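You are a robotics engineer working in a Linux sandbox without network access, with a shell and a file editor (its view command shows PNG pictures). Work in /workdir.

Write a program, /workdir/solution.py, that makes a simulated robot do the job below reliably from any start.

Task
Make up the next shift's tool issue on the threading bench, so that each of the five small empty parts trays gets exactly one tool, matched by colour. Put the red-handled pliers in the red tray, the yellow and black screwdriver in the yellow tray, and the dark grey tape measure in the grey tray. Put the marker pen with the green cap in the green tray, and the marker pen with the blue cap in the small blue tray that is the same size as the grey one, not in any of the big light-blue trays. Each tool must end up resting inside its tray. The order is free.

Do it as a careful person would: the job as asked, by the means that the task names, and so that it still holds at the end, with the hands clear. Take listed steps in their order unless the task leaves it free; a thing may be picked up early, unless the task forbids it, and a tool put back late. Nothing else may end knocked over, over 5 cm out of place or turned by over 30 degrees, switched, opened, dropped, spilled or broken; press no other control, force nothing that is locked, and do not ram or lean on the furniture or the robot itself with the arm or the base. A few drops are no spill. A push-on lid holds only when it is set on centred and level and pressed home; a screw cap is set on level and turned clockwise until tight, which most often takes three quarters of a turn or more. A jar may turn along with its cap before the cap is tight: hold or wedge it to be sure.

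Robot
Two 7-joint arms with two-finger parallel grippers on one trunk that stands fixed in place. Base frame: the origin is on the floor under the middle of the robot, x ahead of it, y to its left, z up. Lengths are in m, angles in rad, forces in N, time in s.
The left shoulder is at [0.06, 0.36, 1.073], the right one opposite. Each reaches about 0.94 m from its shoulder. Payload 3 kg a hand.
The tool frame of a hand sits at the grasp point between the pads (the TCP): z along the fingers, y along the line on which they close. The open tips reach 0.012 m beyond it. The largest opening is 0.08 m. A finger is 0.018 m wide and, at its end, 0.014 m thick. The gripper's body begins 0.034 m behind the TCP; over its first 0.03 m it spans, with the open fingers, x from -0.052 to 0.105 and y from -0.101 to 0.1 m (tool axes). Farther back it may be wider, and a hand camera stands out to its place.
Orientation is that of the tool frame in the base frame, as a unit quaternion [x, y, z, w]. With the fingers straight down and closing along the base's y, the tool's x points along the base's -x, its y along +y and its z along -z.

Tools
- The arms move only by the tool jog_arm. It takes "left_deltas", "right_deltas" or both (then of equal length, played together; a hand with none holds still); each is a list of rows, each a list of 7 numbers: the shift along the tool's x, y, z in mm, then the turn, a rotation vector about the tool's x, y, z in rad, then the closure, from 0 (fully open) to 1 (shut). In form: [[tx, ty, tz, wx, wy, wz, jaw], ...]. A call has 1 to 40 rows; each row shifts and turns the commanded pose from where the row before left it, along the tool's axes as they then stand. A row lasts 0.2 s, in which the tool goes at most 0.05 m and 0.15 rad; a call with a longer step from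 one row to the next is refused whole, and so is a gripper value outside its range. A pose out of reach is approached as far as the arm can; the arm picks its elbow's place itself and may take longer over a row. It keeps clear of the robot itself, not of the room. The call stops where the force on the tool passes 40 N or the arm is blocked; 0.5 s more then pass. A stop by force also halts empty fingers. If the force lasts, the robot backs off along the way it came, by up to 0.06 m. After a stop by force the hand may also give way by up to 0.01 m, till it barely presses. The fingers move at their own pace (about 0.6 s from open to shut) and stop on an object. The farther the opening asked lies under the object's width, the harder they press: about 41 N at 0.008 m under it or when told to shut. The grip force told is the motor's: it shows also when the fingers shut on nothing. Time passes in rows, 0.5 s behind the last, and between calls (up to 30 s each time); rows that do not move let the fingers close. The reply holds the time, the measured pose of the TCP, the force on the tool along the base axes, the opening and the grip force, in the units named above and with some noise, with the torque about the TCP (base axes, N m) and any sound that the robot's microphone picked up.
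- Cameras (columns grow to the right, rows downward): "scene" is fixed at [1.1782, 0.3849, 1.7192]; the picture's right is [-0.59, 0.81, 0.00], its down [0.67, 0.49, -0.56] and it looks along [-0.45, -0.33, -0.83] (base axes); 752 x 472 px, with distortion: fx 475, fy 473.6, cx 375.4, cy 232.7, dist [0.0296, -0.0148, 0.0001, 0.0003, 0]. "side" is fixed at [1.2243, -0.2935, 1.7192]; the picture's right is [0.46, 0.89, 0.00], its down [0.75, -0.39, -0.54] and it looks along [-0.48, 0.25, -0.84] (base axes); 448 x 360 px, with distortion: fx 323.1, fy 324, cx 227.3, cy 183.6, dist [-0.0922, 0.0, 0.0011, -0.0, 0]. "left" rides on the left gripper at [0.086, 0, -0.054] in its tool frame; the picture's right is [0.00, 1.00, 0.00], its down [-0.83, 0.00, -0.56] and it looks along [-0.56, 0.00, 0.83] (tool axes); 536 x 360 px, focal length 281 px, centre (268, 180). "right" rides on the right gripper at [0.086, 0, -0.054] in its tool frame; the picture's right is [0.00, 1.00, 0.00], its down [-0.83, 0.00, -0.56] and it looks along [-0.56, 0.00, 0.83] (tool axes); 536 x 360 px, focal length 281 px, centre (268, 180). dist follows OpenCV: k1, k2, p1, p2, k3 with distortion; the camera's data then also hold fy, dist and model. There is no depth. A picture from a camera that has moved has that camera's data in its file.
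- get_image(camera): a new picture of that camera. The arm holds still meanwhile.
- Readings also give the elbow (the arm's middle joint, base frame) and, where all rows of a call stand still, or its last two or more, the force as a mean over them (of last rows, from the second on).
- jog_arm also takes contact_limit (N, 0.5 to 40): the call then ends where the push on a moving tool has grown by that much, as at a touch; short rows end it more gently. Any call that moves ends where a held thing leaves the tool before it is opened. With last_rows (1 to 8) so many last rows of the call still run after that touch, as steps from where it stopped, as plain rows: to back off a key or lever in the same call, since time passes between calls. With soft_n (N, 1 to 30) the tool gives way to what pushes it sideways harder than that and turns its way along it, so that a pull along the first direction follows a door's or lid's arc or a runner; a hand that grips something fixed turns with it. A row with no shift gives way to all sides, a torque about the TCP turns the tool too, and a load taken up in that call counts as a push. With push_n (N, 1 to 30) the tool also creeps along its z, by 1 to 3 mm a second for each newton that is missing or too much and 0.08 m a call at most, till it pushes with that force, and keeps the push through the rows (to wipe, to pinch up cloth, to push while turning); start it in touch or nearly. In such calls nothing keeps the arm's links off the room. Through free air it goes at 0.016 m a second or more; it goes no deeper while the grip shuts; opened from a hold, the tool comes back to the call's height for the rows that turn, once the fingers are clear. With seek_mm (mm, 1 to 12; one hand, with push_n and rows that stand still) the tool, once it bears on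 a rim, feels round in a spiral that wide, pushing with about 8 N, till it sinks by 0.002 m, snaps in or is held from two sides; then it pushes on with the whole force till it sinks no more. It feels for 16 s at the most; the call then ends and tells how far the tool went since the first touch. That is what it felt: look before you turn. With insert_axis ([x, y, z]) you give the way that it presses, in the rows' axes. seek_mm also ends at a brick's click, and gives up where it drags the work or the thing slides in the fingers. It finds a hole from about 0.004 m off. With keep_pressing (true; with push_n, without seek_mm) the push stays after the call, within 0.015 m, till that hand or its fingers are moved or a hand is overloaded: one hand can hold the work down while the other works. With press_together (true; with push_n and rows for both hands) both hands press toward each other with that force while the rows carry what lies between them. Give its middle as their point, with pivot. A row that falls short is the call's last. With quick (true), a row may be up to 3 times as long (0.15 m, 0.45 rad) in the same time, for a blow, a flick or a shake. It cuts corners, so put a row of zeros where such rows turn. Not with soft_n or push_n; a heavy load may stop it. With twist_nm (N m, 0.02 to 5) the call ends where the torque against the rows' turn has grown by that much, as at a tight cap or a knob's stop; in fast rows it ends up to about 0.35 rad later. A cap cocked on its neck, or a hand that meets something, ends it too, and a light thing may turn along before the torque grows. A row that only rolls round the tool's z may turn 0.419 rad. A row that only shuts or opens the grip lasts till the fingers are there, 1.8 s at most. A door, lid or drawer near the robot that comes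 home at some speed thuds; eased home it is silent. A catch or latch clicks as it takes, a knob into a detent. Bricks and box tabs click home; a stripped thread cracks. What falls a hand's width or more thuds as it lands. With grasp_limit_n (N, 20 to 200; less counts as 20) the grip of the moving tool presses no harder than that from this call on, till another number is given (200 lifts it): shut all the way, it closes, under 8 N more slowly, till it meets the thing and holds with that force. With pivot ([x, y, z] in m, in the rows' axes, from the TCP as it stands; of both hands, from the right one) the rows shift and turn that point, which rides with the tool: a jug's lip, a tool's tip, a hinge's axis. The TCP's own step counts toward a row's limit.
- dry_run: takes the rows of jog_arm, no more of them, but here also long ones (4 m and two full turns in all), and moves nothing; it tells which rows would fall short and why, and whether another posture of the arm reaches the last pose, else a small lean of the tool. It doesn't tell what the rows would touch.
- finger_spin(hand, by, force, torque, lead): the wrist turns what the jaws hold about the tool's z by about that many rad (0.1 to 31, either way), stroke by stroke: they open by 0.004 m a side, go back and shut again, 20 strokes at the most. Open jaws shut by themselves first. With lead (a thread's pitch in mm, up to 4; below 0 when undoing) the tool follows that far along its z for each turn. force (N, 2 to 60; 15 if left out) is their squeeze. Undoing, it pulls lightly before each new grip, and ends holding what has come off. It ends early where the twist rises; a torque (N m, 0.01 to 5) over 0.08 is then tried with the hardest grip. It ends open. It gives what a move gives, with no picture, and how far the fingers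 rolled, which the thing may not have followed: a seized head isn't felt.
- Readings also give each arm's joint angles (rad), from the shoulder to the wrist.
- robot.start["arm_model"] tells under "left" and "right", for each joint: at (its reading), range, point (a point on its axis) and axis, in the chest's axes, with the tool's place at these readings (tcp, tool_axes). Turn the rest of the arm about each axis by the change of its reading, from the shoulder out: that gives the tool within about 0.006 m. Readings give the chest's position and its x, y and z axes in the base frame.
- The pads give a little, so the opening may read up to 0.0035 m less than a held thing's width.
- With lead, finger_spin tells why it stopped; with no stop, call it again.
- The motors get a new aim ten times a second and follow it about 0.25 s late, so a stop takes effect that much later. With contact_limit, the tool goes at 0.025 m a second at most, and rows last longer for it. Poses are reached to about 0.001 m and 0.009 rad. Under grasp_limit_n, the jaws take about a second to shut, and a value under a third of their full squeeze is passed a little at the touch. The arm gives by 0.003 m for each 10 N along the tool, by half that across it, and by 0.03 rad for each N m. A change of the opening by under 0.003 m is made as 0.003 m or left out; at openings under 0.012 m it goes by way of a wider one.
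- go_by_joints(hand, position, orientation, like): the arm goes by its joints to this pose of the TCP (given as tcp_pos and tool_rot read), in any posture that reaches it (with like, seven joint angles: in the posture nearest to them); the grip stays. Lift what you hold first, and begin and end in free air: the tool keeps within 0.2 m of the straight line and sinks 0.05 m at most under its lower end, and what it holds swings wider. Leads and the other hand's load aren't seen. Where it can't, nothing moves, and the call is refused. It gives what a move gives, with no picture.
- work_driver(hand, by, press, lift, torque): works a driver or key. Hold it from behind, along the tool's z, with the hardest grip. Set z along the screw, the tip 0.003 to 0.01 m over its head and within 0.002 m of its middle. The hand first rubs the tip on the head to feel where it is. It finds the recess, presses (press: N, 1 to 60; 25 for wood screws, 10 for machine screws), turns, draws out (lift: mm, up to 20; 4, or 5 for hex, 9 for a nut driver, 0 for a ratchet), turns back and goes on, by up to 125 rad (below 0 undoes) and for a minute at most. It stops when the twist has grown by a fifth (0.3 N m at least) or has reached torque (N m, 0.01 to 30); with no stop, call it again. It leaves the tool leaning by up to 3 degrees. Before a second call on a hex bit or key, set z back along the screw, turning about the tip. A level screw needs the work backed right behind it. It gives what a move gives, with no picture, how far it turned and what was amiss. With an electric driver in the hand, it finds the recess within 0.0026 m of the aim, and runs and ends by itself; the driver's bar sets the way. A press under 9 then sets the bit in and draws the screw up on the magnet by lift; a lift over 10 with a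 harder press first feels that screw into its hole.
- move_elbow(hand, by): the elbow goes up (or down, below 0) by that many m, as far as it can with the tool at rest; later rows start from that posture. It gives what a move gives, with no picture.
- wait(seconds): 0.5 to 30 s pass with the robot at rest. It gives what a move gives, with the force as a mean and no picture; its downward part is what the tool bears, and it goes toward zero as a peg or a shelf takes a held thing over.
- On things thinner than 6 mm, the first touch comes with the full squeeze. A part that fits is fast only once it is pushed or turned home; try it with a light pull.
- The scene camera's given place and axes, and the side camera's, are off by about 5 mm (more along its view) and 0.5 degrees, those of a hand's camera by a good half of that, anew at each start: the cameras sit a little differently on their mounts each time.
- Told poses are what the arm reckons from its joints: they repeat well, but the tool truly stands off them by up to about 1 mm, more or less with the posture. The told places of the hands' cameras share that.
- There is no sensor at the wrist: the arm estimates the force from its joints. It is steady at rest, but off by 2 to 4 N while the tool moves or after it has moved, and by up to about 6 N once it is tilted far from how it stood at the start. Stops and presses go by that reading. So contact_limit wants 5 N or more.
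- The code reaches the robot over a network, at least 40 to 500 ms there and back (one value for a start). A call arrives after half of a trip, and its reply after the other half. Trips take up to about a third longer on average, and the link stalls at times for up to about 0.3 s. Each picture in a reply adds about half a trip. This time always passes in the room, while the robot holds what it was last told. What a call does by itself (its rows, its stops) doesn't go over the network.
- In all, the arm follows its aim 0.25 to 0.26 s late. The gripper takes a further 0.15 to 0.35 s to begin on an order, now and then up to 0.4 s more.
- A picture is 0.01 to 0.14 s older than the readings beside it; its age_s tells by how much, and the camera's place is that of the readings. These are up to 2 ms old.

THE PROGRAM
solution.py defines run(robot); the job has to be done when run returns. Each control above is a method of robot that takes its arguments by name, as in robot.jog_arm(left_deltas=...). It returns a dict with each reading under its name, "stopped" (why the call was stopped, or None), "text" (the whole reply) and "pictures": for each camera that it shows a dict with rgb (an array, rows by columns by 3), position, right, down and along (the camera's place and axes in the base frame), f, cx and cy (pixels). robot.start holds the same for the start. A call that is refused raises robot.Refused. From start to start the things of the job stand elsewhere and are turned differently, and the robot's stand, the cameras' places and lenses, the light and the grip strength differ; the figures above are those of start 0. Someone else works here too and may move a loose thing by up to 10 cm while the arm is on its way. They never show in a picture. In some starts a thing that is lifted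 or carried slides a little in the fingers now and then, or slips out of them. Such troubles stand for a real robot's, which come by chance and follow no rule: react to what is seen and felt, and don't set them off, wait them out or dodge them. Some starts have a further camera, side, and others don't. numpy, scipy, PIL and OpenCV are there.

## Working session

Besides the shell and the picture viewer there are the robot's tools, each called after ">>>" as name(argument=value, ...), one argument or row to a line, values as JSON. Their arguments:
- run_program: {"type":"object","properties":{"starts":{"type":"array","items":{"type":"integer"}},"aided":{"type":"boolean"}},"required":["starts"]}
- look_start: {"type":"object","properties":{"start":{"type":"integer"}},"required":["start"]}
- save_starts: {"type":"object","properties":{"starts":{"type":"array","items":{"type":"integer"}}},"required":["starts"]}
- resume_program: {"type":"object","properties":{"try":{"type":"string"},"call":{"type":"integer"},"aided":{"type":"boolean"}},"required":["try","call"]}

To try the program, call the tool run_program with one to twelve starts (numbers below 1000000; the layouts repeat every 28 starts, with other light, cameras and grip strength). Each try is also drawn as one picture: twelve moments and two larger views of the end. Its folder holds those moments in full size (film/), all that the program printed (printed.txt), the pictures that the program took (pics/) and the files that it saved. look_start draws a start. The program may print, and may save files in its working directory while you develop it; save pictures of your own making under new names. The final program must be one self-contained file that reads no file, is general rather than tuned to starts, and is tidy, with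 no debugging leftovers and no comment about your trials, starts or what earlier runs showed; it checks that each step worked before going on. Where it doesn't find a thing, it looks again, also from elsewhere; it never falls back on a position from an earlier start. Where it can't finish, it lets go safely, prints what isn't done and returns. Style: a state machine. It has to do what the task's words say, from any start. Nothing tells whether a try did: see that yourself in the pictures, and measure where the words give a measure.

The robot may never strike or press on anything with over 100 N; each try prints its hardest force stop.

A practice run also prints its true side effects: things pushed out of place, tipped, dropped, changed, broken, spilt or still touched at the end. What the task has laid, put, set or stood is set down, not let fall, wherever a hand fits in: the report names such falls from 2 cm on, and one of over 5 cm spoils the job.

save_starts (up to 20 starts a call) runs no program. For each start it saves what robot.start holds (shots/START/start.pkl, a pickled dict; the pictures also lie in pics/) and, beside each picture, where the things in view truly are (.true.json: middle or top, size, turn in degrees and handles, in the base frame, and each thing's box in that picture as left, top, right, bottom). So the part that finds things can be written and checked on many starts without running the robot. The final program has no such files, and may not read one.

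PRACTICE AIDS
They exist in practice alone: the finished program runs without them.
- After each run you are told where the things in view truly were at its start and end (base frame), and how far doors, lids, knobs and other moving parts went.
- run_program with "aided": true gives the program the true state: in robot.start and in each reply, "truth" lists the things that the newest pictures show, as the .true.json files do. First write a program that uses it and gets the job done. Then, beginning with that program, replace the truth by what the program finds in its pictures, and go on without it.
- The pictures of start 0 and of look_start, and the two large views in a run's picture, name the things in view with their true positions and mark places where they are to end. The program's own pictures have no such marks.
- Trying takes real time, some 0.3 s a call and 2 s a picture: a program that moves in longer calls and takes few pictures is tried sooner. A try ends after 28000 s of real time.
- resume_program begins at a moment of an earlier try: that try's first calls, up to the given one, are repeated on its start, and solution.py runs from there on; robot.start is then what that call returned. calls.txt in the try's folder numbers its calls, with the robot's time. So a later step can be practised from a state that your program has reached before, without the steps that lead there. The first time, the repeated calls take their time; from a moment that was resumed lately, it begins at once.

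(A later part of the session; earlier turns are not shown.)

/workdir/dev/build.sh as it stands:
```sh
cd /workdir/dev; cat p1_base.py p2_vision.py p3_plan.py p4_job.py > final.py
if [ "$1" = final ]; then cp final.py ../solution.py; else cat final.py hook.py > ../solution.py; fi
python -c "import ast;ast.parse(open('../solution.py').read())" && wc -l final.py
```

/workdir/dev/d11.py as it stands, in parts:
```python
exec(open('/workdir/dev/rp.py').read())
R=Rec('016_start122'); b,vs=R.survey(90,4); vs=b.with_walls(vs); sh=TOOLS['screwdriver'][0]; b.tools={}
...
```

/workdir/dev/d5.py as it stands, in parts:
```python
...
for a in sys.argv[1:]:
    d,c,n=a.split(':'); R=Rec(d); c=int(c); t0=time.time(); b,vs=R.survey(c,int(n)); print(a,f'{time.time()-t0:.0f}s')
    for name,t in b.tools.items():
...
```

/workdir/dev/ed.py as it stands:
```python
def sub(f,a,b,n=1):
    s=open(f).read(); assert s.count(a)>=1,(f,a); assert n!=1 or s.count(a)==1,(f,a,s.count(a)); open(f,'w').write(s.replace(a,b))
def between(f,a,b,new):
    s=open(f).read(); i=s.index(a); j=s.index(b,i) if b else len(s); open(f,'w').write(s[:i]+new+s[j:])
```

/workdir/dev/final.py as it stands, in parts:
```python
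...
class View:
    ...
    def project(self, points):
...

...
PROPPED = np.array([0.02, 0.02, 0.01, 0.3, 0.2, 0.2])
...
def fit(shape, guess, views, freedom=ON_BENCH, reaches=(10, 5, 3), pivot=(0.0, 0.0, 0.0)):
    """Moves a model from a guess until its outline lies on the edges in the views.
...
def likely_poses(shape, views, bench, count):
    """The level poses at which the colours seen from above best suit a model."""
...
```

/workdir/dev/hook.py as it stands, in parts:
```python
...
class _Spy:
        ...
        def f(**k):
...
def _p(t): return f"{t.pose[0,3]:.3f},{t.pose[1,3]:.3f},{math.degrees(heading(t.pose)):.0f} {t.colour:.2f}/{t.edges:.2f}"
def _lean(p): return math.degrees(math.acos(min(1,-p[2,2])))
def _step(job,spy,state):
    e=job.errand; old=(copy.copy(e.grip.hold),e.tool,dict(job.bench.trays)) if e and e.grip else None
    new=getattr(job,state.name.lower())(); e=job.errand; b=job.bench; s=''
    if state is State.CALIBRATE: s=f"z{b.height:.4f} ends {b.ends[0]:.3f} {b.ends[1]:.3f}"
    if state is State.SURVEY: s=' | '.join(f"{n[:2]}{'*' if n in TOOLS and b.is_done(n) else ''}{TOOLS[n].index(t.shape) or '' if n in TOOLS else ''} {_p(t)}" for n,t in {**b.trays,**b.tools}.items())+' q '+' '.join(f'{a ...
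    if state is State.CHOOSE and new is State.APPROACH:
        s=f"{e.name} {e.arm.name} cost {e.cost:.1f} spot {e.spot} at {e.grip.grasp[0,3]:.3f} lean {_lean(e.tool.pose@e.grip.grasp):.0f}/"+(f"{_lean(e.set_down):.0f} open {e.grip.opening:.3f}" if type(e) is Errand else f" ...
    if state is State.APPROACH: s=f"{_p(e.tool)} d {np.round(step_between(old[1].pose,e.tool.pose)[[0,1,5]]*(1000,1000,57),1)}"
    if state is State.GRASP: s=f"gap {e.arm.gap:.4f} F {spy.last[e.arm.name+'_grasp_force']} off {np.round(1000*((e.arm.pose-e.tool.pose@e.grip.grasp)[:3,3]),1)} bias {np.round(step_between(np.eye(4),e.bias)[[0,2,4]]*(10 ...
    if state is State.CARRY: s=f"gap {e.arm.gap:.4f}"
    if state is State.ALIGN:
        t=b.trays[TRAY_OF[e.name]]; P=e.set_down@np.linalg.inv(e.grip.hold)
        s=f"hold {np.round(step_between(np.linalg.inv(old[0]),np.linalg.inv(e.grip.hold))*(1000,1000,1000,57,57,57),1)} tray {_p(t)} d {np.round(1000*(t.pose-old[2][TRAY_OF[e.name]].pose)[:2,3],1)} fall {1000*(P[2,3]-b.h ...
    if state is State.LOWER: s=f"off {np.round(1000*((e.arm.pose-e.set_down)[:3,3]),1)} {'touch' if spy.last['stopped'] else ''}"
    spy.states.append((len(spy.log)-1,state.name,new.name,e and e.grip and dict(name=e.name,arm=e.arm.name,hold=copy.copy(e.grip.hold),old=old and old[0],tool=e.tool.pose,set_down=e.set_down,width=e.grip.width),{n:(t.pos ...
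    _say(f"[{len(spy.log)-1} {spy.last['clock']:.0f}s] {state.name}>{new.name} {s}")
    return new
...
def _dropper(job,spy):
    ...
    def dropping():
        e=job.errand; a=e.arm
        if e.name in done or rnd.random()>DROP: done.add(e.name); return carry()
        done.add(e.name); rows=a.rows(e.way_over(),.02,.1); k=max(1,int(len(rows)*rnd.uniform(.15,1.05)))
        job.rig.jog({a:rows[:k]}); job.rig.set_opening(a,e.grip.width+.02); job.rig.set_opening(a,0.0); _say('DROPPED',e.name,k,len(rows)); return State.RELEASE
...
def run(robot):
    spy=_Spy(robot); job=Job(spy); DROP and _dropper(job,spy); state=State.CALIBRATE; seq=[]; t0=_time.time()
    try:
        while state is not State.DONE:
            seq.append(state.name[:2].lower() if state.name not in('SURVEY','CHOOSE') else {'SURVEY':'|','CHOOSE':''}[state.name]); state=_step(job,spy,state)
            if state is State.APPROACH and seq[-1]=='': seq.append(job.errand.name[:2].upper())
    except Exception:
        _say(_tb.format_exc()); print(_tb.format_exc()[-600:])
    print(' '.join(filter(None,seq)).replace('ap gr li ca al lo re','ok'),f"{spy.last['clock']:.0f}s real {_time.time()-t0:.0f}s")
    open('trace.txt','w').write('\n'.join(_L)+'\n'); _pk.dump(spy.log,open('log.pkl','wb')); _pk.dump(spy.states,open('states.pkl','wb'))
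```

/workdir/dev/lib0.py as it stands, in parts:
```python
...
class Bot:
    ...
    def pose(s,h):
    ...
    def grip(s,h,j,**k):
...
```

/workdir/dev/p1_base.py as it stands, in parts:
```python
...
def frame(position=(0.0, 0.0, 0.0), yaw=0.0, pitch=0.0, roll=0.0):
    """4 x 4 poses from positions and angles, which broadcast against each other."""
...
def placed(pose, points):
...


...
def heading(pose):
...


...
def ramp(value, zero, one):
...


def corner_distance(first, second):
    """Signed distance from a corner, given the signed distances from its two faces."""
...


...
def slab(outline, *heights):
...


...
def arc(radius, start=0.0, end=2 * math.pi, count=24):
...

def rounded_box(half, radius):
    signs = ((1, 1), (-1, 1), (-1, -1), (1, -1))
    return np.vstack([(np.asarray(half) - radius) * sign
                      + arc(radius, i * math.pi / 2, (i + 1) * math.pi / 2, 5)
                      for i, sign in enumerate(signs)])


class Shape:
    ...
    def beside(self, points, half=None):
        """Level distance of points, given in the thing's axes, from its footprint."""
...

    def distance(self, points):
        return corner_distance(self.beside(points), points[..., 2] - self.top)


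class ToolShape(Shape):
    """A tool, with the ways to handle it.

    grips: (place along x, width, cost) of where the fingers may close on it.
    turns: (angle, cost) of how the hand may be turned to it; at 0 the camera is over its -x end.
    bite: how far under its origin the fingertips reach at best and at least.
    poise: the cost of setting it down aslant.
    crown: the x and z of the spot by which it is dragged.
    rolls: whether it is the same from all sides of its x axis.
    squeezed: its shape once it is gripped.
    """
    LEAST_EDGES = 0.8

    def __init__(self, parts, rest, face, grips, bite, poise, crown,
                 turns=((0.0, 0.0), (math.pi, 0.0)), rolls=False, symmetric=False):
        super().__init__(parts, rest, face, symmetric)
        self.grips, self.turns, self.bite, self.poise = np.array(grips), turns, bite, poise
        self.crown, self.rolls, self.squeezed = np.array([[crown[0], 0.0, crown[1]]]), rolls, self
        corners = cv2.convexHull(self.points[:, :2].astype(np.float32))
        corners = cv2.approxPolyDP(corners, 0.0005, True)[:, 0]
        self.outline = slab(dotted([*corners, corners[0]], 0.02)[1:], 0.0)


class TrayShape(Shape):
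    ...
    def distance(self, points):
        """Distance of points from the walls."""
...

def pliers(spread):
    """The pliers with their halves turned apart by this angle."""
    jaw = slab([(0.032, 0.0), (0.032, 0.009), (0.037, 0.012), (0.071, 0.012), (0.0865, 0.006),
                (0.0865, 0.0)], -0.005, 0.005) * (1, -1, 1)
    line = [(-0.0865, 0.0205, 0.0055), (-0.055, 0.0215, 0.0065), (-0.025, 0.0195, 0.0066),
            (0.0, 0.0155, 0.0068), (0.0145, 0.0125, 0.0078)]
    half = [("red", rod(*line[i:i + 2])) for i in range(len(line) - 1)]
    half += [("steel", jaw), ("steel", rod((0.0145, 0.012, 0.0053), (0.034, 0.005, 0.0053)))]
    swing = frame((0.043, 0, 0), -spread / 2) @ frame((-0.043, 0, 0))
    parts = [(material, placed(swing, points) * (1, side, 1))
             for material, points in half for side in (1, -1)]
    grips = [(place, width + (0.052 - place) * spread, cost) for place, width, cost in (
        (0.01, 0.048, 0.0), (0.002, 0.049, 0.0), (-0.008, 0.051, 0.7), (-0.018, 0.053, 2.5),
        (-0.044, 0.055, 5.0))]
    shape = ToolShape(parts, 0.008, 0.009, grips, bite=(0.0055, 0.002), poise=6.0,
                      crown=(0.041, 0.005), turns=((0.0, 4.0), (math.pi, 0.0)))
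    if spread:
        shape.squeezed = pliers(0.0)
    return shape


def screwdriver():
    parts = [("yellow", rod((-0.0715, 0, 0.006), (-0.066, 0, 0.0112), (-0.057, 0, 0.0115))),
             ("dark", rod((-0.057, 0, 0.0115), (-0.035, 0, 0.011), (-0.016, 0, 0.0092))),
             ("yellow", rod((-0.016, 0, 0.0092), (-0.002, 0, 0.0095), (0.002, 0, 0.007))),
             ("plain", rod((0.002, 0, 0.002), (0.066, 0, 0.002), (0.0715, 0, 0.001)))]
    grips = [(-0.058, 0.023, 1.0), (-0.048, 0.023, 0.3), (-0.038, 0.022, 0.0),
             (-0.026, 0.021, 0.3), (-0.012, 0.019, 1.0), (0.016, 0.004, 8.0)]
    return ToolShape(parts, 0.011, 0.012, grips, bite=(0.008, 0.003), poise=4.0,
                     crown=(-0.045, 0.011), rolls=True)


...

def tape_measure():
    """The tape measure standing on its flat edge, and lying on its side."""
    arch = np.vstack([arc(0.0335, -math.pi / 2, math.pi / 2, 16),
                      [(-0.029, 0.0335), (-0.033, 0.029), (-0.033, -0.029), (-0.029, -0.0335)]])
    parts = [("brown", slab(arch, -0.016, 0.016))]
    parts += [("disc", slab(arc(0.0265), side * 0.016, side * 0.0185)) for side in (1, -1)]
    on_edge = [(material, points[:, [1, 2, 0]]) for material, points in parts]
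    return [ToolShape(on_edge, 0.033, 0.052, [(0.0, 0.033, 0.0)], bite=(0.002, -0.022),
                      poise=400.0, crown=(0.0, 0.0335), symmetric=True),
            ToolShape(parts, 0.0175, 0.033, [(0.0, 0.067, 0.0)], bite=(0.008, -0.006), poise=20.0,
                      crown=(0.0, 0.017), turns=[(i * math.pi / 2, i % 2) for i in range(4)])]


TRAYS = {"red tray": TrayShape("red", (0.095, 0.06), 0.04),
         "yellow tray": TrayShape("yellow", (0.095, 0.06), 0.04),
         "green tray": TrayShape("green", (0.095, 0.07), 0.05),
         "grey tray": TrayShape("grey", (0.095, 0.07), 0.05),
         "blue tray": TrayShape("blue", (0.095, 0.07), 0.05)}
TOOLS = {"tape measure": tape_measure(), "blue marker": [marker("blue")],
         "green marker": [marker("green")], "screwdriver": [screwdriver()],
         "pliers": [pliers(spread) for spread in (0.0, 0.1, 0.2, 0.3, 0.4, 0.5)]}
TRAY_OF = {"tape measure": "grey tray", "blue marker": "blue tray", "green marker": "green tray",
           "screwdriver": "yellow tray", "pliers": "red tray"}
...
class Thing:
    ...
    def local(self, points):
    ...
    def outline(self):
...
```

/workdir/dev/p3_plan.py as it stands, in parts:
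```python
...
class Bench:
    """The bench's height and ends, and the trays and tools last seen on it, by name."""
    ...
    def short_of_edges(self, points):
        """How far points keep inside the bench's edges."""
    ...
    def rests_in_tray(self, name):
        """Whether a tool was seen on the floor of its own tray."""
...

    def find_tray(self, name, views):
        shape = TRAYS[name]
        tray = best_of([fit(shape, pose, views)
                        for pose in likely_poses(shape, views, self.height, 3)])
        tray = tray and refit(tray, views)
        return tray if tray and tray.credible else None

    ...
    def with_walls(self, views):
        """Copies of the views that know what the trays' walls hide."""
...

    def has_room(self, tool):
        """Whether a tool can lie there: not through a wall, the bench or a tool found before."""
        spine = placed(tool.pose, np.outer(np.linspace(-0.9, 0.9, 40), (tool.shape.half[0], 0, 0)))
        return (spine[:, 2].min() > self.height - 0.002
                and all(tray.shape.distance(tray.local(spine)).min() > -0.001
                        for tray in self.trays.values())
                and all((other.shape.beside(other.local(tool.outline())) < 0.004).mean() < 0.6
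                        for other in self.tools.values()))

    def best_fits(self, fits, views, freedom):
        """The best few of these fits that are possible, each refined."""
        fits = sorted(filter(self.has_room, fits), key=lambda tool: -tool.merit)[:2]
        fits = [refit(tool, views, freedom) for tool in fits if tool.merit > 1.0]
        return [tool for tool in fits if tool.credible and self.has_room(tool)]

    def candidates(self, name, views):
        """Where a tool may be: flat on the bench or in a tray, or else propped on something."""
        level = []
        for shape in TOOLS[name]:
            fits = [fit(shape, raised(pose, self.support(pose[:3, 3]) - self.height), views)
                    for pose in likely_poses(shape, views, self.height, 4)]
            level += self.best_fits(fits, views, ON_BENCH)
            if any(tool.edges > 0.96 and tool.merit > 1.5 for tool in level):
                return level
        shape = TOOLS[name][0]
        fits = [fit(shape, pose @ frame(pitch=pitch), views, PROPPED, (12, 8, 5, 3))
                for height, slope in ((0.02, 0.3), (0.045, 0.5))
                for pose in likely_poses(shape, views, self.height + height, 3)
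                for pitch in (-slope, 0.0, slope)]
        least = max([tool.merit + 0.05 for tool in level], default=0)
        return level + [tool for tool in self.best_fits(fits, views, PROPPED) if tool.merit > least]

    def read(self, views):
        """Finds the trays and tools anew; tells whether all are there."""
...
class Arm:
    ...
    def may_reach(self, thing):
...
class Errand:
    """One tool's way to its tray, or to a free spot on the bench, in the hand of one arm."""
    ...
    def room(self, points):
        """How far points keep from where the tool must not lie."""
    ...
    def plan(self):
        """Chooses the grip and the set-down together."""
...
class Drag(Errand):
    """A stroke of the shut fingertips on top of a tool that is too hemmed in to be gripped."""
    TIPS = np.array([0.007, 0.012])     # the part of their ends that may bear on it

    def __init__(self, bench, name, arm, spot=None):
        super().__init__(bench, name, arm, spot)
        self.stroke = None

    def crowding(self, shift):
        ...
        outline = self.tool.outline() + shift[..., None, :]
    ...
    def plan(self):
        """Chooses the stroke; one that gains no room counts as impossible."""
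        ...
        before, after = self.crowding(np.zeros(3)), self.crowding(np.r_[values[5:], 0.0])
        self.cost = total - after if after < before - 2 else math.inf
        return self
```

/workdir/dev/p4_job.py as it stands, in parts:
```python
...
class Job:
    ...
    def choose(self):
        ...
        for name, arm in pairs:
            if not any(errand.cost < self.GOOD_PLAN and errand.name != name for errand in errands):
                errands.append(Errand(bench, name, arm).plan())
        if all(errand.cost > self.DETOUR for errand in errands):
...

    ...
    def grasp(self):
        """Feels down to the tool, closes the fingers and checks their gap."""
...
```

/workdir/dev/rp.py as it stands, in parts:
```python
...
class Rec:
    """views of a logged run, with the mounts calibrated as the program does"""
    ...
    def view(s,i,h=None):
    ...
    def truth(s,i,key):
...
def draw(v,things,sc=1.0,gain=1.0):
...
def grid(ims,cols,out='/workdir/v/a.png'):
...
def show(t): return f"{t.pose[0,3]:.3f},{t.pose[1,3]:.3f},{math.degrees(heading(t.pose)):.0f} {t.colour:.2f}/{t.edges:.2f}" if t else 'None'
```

View /workdir/v/a.png

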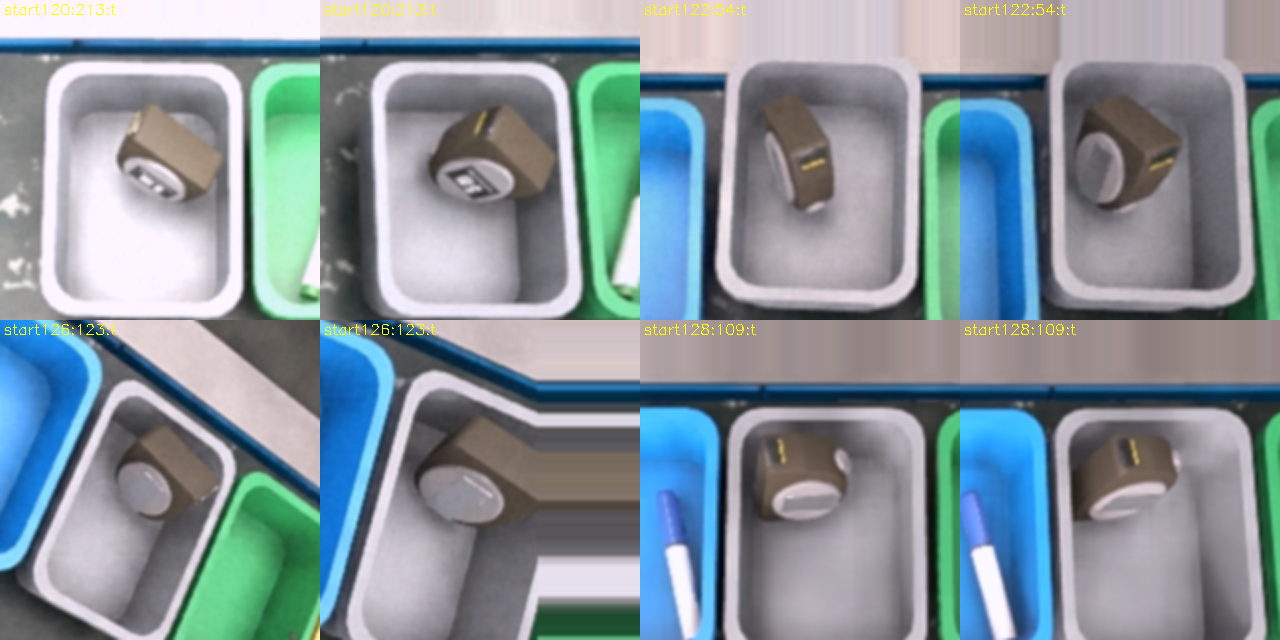

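```bash
cd /workdir/dev; python - <<'E'
from ed import *
sub('p1_base.py','''    squeezed: its shape once it is gripped.
''','''    squeezed: its shape once it is gripped.
    leaning: its shapes when it leans on something, rolled about its x axis.
''')
sub('p1_base.py','''        self.crown, self.rolls, self.squeezed = np.array([[crown[0], 0.0, crown[1]]]), rolls, self
''','''        self.crown, self.rolls = np.array([[crown[0], 0.0, crown[1]]]), rolls
        self.squeezed, self.leaning = self, []
''')
sub('p1_base.py','''def rounded_box(''','''def turned(parts, **angles):
    return [(material, placed(frame(**angles), points)) for material, points in parts]


def rounded_box(''')
sub('p1_base.py','''    if spread:
        shape.squeezed = pliers(0.0)
    return shape
''','''    if spread:
        shape.squeezed = pliers(0.0)
    by_head = [(0.034, 0.02, 0.0), (0.05, 0.02, 1.0), (0.068, 0.02, 4.0)]
    shape.leaning = [ToolShape(turned(parts, roll=roll), 0.008, 0.009, by_head, bite=(0.008, 0.002),
                               poise=6.0, crown=(0.041, 0.009), rolls=True)
                     for roll in (-1.05, -0.6, 0.6, 1.05, math.pi / 2)]
    return shape
''')
between('p1_base.py','def tape_measure():','TRAYS = {','''def tape_measure():
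    """The tape measure on its flat edge, on its side, and where its round edge comes to rest."""
    arch = np.vstack([arc(0.0335, 0, math.pi, 16),
                      [(-0.0335, -0.029), (-0.029, -0.033), (0.029, -0.033), (0.0335, -0.029)]])
    parts = [("brown", slab(arch, -0.016, 0.016))]
    parts += [("disc", slab(arc(0.0265), side * 0.016, side * 0.0185)) for side in (1, -1)]
    lying = ToolShape(parts, 0.0175, 0.033, [(0.0, 0.067, 0.0)], bite=(0.008, -0.006), poise=20.0,
                      crown=(0.0, 0.017), turns=[(i * math.pi / 2, i % 2) for i in range(4)])
    standing = [ToolShape(turned(parts, pitch=angle, roll=math.pi / 2), 0.033, 0.052,
                          [(0.0, 0.033, 0.0)], bite=(0.002, -0.022), poise=400.0,
                          crown=(0.0, 0.0335), symmetric=not angle) for angle in (0.0, 1.76, 2.7)]
    return [standing[0], lying, *standing[1:]]


''')
between('p3_plan.py','    def has_room(self, tool):','    def best_fits','''    def has_room(self, tool):
        """Whether a tool can lie there: on the bench, not through a wall or a tool found before."""
        spine = placed(tool.pose, np.outer(np.linspace(-0.9, 0.9, 80), (tool.shape.half[0], 0, 0)))
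        return (spine[:, 2].min() > self.height - 0.002 and self.short_of_edges(spine).max() > 0
                and all(tray.shape.distance(tray.local(spine)).min() > -0.003
                        for tray in self.trays.values())
                and all((other.shape.beside(other.local(tool.outline())) < 0.004).mean() < 0.6
                        for other in self.tools.values()))

''')
sub('p3_plan.py','''        shape = TOOLS[name][0]
        fits = [fit(shape, pose @ frame(pitch=pitch), views, PROPPED, (12, 8, 5, 3))
                for height, slope in ((0.02, 0.3), (0.045, 0.5))
''','''        fits = [fit(shape, pose @ frame(pitch=pitch), views, PROPPED, (12, 8, 5, 3))
                for shape in (TOOLS[name][0], *TOOLS[name][0].leaning)
                for height, slope in ((0.02, 0.3), (0.045, 0.5))
''')
E
sh build.sh; cat > d12.py <<'E'
exec(open('/workdir/dev/rp.py').read())
ims=[]
for a in sys.argv[1:]:
    run,call,key=a.split(':'); R=Rec(run); call=int(call); name=dict(p='pliers',s='screwdriver',t='tape measure',g='green marker',b='blue marker')[key]
    t=R.truth(call,dict(p='plie',s='screw',t='tape',g='marker',b='marker')[key])[-1 if key=='b' else 0]; c=np.array(t['centre'])
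    vs=[R.view(j) for j in [j for j in R.pics if j<=call][-4:]]
    b=Bench(); b.height=R.height; b.ends=(-.62,.62); b.trays={n:x for n in TRAYS if (x:=b.find_tray(n,vs))}; vs=b.with_walls(vs); t0=time.time()
    C=sorted(b.candidates(name,vs),key=lambda t:-t.merit); allsh=[x for s in TOOLS[name] for x in (s,*s.leaning)]
    print(a,t['centre'],t['yaw'],t['tilt'],f'{time.time()-t0:.0f}s',[(allsh.index(x.shape),show(x),round(x.pose[2,3],3),np.round(Rotation.from_matrix(x.pose[:3,:3]).as_euler('ZYX',degrees=True)[1:]).tolist()) for x in C[:2]])
    if C and os.environ.get('PLAN'):
        b.tools[name]=C[0]
        for arm in R.arms.values():
            if arm.may_reach(C[0]):
                sp=b.trays[TRAY_OF[name]].pose[1,3]/3
                print('   ',arm.name,[(round(e.cost,1),round(e.grip.grasp[0,3],3)) for e in (Errand(b,name,arm).plan(),Errand(b,name,arm,sp).plan(),Drag(b,name,arm,sp).plan())])
    v=min(vs,key=lambda v:np.linalg.norm(v.project(c[None])[0]-v.centre)); u=v.project(c[None])[0]
    im=cv2.getRectSubPix(draw(v,C[:1],2.0),(320,320),tuple(map(float,2*u))); cv2.putText(im,a[4:],(3,14),0,.5,(0,255,255),1); ims.append(im)
grid(ims,4)
E
PLAN=1 python d12.py 016_start123:325:p 016_start124:122:p 016_start125:179:p 016_start126:123:p 016_start127:301:p 015_start108:148:p 016_start122:90:s 016_start120:213:t 016_start122:54:t 016_start126:123:t 016_start128:109:t 016_start121:160:t
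```

```text
1484 final.py
016_start123:325:p [0.785, -0.423, 0.767] -109.0 59 19s [(5, '0.782,-0.418,-105 0.57/1.00', np.float64(0.768), [-3.0, 12.0]), (5, '0.780,-0.423,-102 0.54/1.00', np.float64(0.773), [10.0, 12.0])]
    right [(np.float64(4.7), np.float64(0.053)), (np.float64(2.5), np.float64(0.051)), (np.float64(1.1), np.float64(0.039))]
016_start124:122:p [0.816, -0.392, 0.781] -108.0 104 18s [(4, '0.817,-0.391,-108 0.59/1.00', np.float64(0.77), [6.0, 15.0]), (4, '0.817,-0.391,-108 0.60/0.99', np.float64(0.771), [5.0, 15.0])]
    right [(np.float64(8.0), np.float64(0.053)), (np.float64(4.3), np.float64(0.053)), (np.float64(6.0), np.float64(0.043))]
016_start125:179:p [0.788, -0.36, 0.794] -76.0 44 18s []
016_start126:123:p [0.803, -0.373, 0.799] -96.0 44 19s []
016_start127:301:p [0.873, -0.416, 0.765] -72.0 45 1s [(0, '0.881,-0.414,-74 0.65/0.99', np.float64(0.758), [0.0, 0.0])]
    right [(np.float64(35.4), np.float64(-0.048)), (np.float64(13.8), np.float64(-0.047)), (np.float64(6.3), np.float64(0.032))]
015_start108:148:p [0.906, -0.334, 0.783] 135.0 80 19s []
016_start122:90:s [0.774, -0.272, 0.761] -98.0 44 2s []
016_start120:213:t [0.908, 0.143, 0.787] 65.0 155 3s [(2, '0.907,0.138,-120 0.55/0.94', np.float64(0.787), [-0.0, 0.0]), (0, '0.908,0.138,58 0.48/0.91', np.float64(0.787), [0.0, -0.0])]
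    left [(np.float64(569.3), np.float64(0.007)), (np.float64(569.3), np.float64(0.007)), (np.float64(5.7), np.float64(0.006))]
016_start122:54:t [0.938, 0.17, 0.787] -157.0 155 3s [(2, '0.938,0.170,-156 0.56/0.87', np.float64(0.787), [-0.0, -0.0]), (3, '0.938,0.170,-157 0.51/0.91', np.float64(0.787), [0.0, -0.0])]
    left [(np.float64(152.6), np.float64(0.007)), (np.float64(152.7), np.float64(0.007)), (inf, np.float64(0.014))]
016_start126:123:t [0.926, 0.147, 0.787] -121.0 155 3s [(3, '0.926,0.150,-118 0.61/0.95', np.float64(0.786), [0.0, 0.0]), (3, '0.926,0.150,-118 0.61/0.95', np.float64(0.786), [0.0, 0.0])]
    left [(np.float64(688.3), np.float64(0.007)), (np.float64(688.3), np.float64(0.007)), (np.float64(8.3), np.float64(0.007))]
016_start128:109:t [0.929, 0.18, 0.788] -77.0 101 3s [(2, '0.929,0.178,-82 0.59/0.94', np.float64(0.787), [0.0, 0.0]), (2, '0.930,0.183,109 0.47/0.89', np.float64(0.786), [0.0, -0.0])]
    left [(np.float64(558.2), np.float64(-0.007)), (np.float64(557.9), np.float64(-0.007)), (np.float64(8.1), np.float64(-0.002))]
016_start121:160:t [0.721, 0.167, 0.766] -87.0 90 1s [(1, '0.720,0.167,-180 0.66/0.96', np.float64(0.768), [-0.0, -0.0]), (1, '0.721,0.167,91 0.62/0.98', np.float64(0.768), [-0.0, -0.0])]
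    left [(np.float64(2.8), np.float64(0.003)), (np.float64(1.5), np.float64(0.0)), (inf, np.float64(0.001))]
    right [(np.float64(156.1), np.float64(0.0)), (np.float64(3.7), np.float64(0.006)), (inf, np.float64(0.005))]
```

View /workdir/v/a.png

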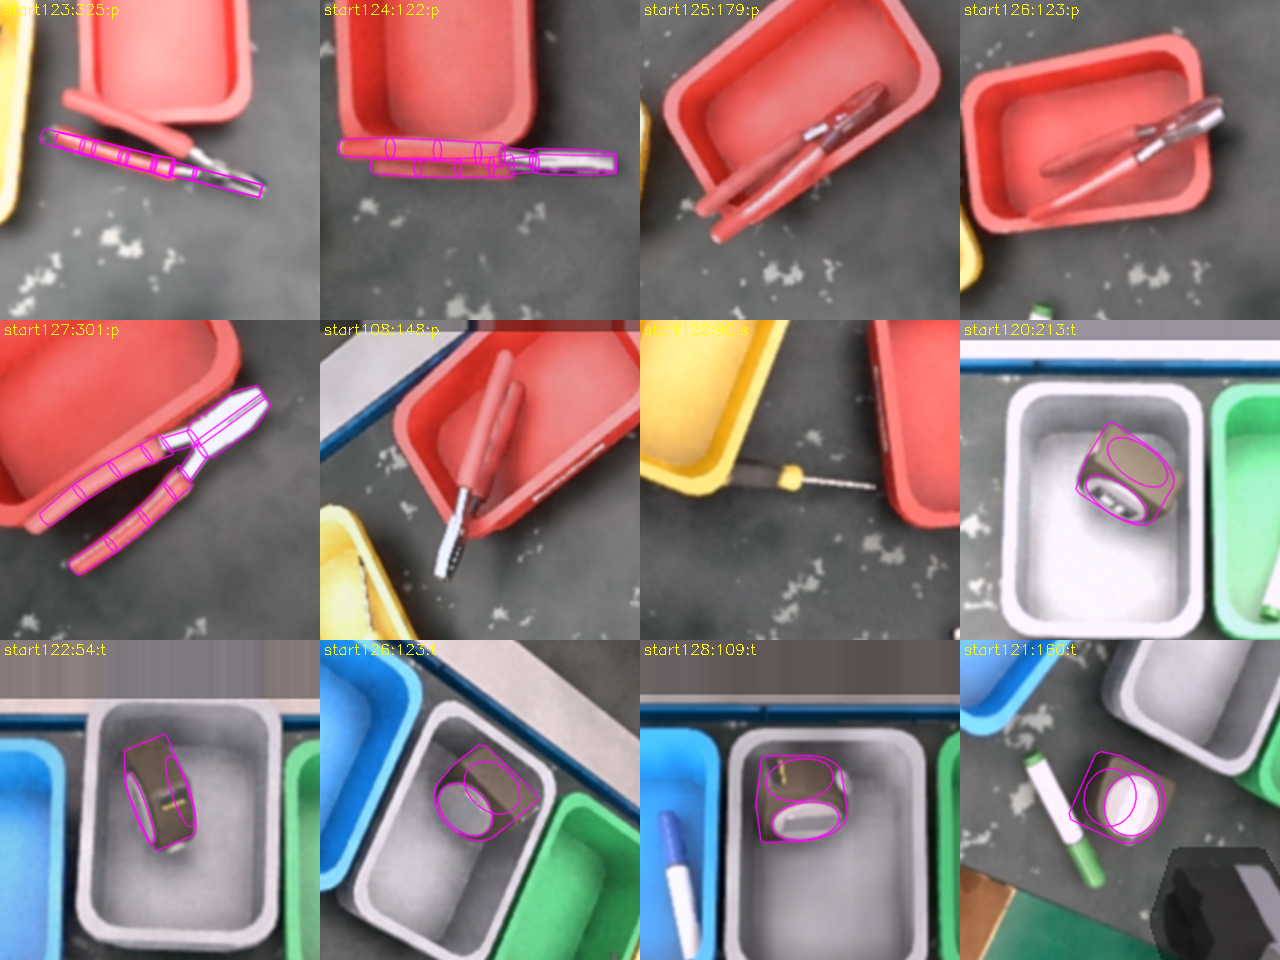

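```bash
cd /workdir/dev; python - <<'E'
from ed import *
between('p1_base.py','''    def distance(self, points):
        """Distance of points from the walls."""''','def pliers(','''    def inside(self, points):
        """Distance of points from the inner side of the walls; below 0 outside."""
        return self.room(points) + self.FLARE * ramp(points[..., 2], 0, self.top)

    def distance(self, points):
        """Distance of points from the walls."""
        level = np.maximum(self.inside(points), self.beside(points))
        return corner_distance(level, points[..., 2] - self.top)

    def is_pierced_by(self, line):
        depths = self.inside(line[line[:, 2] < self.top])
        return depths.min(initial=0) < -0.004 and depths.max(initial=0) > 0.004


''')
sub('p3_plan.py','''                and all(tray.shape.distance(tray.local(spine)).min() > -0.003
                        for tray in self.trays.values())
''','''                and not any(tray.shape.is_pierced_by(tray.local(spine))
                            for tray in self.trays.values())
''')
sub('p3_plan.py','np.linspace(-0.9, 0.9, 80)','np.linspace(-1, 1, 40)')
E
sh build.sh; cat > d11.py <<'E'
exec(open('/workdir/dev/rp.py').read())
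ims=[]
for run,call in(('016_start125',179),('016_start126',123),('015_start108',148),('016_start127',301)):
    R=Rec(run); t=R.truth(call,'plie')[0]; c=np.array(t['centre']); vs=[R.view(j) for j in [j for j in R.pics if j<=call][-4:]]
    b=Bench(); b.height=R.height; b.ends=(-.62,.62); b.trays={n:x for n in ['red tray'] if (x:=b.find_tray(n,vs))}; vs=b.with_walls(vs)
    print(run,t); F=[]
    for si in (0,1,2):
      for i,sh in enumerate([TOOLS['pliers'][si],*TOOLS['pliers'][si].leaning]):
        for pitch in(-.3,0,.3):
            x=fit(sh,frame(c,math.radians(t['yaw']),pitch),vs,PROPPED,(12,8,5,3)); F.append((x.merit,si,i,x))
    F.sort(key=lambda f:-f[0])
    for m,si,i,x in F[:3]: print('  ',si,i,show(x),round(x.pose[2,3],3),np.round(Rotation.from_matrix(x.pose[:3,:3]).as_euler('ZYX',degrees=True)[1:]),b.has_room(x))
    sh=F[0][3].shape
    for h in(.02,.045): print('   likely',[(np.round(p[:2,3],3).tolist(),round(math.degrees(heading(p)))) for p in likely_poses(sh,vs,b.height+h,4)])
    v=min(vs,key=lambda v:np.linalg.norm(v.project(c[None])[0]-v.centre)); u=v.project(c[None])[0]
    ims.append(cv2.getRectSubPix(draw(v,[F[0][3]],2.0),(320,320),tuple(map(float,2*u))))
grid(ims,4)
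E
python d11.py;  PLAN=1 python d12.py 016_start122:90:s; python d11.py >/dev/null
```

```text
1492 final.py
016_start125 {'name': 'pliers', 'centre': [0.788, -0.36, 0.794], 'size': [0.173, 0.04, 0.016], 'yaw': -76.0, 'tilt': 44, 'foot_top_z': [0.748, 0.839], 'handles': [[0.785, -0.319, 0.802]]}
   1 5 0.784,-0.356,-77 0.31/0.96 0.795 [-12.  13.] True
   0 5 0.787,-0.360,-69 0.29/0.98 0.793 [20. 14.] True
   2 5 0.785,-0.356,-77 0.31/0.95 0.793 [-12.  13.] True
   likely [([0.878, -0.266], 6), ([0.776, -0.281], -168), ([0.794, -0.458], 180), ([0.791, -0.263], 84)]
   likely [([0.899, -0.446], -84), ([0.8, -0.476], -174), ([0.881, -0.467], 6), ([0.785, -0.464], -84)]
016_start126 {'name': 'pliers', 'centre': [0.803, -0.373, 0.799], 'size': [0.173, 0.04, 0.016], 'yaw': -96.0, 'tilt': 44, 'foot_top_z': [0.768, 0.83], 'handles': [[0.813, -0.334, 0.788]]}
   0 1 0.799,-0.368,-89 0.47/0.93 0.799 [ 10. -18.] False
   0 1 0.797,-0.368,-92 0.45/0.93 0.798 [ -6. -20.] True
   1 1 0.799,-0.368,-90 0.46/0.92 0.798 [ 10. -17.] False
   likely [([0.809, -0.269], -174), ([0.842, -0.443], -114), ([0.764, -0.395], 156), ([0.866, -0.434], -18)]
   likely [([0.908, -0.299], -30), ([0.845, -0.449], -114), ([0.779, -0.329], 90), ([0.761, -0.419], -108)]
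015_start108 {'name': 'pliers', 'centre': [0.906, -0.334, 0.783], 'size': [0.173, 0.04, 0.016], 'yaw': 135.0, 'tilt': 80, 'foot_top_z': [0.751, 0.815], 'handles': [[0.935, -0.364, 0.785]]}
   1 5 0.910,-0.333,135 0.47/0.99 0.786 [ -7. -17.] True
   0 5 0.910,-0.334,137 0.46/1.00 0.788 [ -9. -13.] True
   1 4 0.911,-0.333,133 0.46/0.99 0.786 [-4. 12.] False
   likely [([0.908, -0.479], -78), ([0.977, -0.479], -108), ([0.866, -0.35], 96), ([0.977, -0.293], 102)]
   likely [([0.992, -0.419], 66), ([0.965, -0.476], -108), ([0.98, -0.317], 96), ([0.893, -0.491], -174)]
016_start127 {'name': 'pliers', 'centre': [0.873, -0.416, 0.765], 'size': [0.173, 0.04, 0.016], 'yaw': -72.0, 'tilt': 45, 'foot_top_z': [0.741, 0.788], 'handles': [[0.866, -0.376, 0.772]]}
   0 3 0.878,-0.414,-71 0.67/1.00 0.764 [ 5. 13.] True
   0 4 0.878,-0.415,-71 0.65/1.00 0.764 [  5. -11.] True
   0 0 0.879,-0.414,-76 0.66/0.99 0.761 [-5.  1.] True
   likely [([0.872, -0.416], -72), ([0.854, -0.347], 102), ([0.881, -0.332], 108), ([0.881, -0.443], -72)]
   likely [([0.863, -0.425], -72), ([0.965, -0.47], -108), ([0.992, -0.404], 60), ([0.968, -0.308], 90)]
016_start122:90:s [0.774, -0.272, 0.761] -98.0 44 1s [(0, '0.775,-0.271,-96 0.61/0.99', np.float64(0.761), [0.0, -0.0]), (0, '0.776,-0.271,-96 0.60/0.99', np.float64(0.761), [0.0, -0.0])]
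    left [(np.float64(540.9), np.float64(-0.065)), (np.float64(391.0), np.float64(-0.065)), (np.float64(223.4), np.float64(-0.047))]
    right [(np.float64(3.1), np.float64(-0.026)), (np.float64(1.3), np.float64(-0.025)), (np.float64(2.6), np.float64(-0.042))]
```

```bash
cd /workdir/dev; python - <<'E'
from ed import *
sub('p3_plan.py','''    def find_tray(self, name, views):
''','''    def needs_relaying(self, name):
        """Whether a tool has fallen so that it is first to be laid on the bench again."""
        return self.tools[name].shape not in TOOLS[name] or self.rests_in_tray(name)

    def find_tray(self, name, views):
''')
sub('p4_job.py','''            if not any(errand.cost < self.GOOD_PLAN and errand.name != name for errand in errands):
''','''            content = any(errand.cost < self.GOOD_PLAN and errand.name != name for errand in errands)
            if not content and not bench.needs_relaying(name):
''')
sub('p3_plan.py','''        self.cost = total - after if after < before - 2 else math.inf
''','''        self.cost = self.RISK + total - after if after < before - 2 else math.inf
''')
sub('p3_plan.py','''    TIPS = np.array([0.007, 0.012])     # the part of their ends that may bear on it
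''','''    TIPS = np.array([0.007, 0.012])     # the part of their ends that may bear on it
    RISK = 10.0                         # what a stroke costs beyond a grip
''')
sub('hook.py',"TOOLS[n].index(t.shape) or ''","_ix(n,t) or ''")
sub('hook.py',"TOOLS[n].index(t.shape))","_ix(n,t))")
sub('hook.py',"def _lean(p)","def _ix(n,t): return [*TOOLS[n],*TOOLS[n][0].leaning].index(t.shape)\ndef _lean(p)")
sub('hook.py',"rnd.uniform(.15,1.05)","rnd.uniform(*SPAN)")
sub('hook.py',"DROP=1\n","DROP=1; SPAN=(.7,1.05)\n")
sub('hook.py',"seq.append(job.errand.name[:2].upper())","seq.append(job.errand.name[:2].upper()+'~'*(job.errand.spot is not None))")
E
sh build.sh
```

```text
1498 final.py
```

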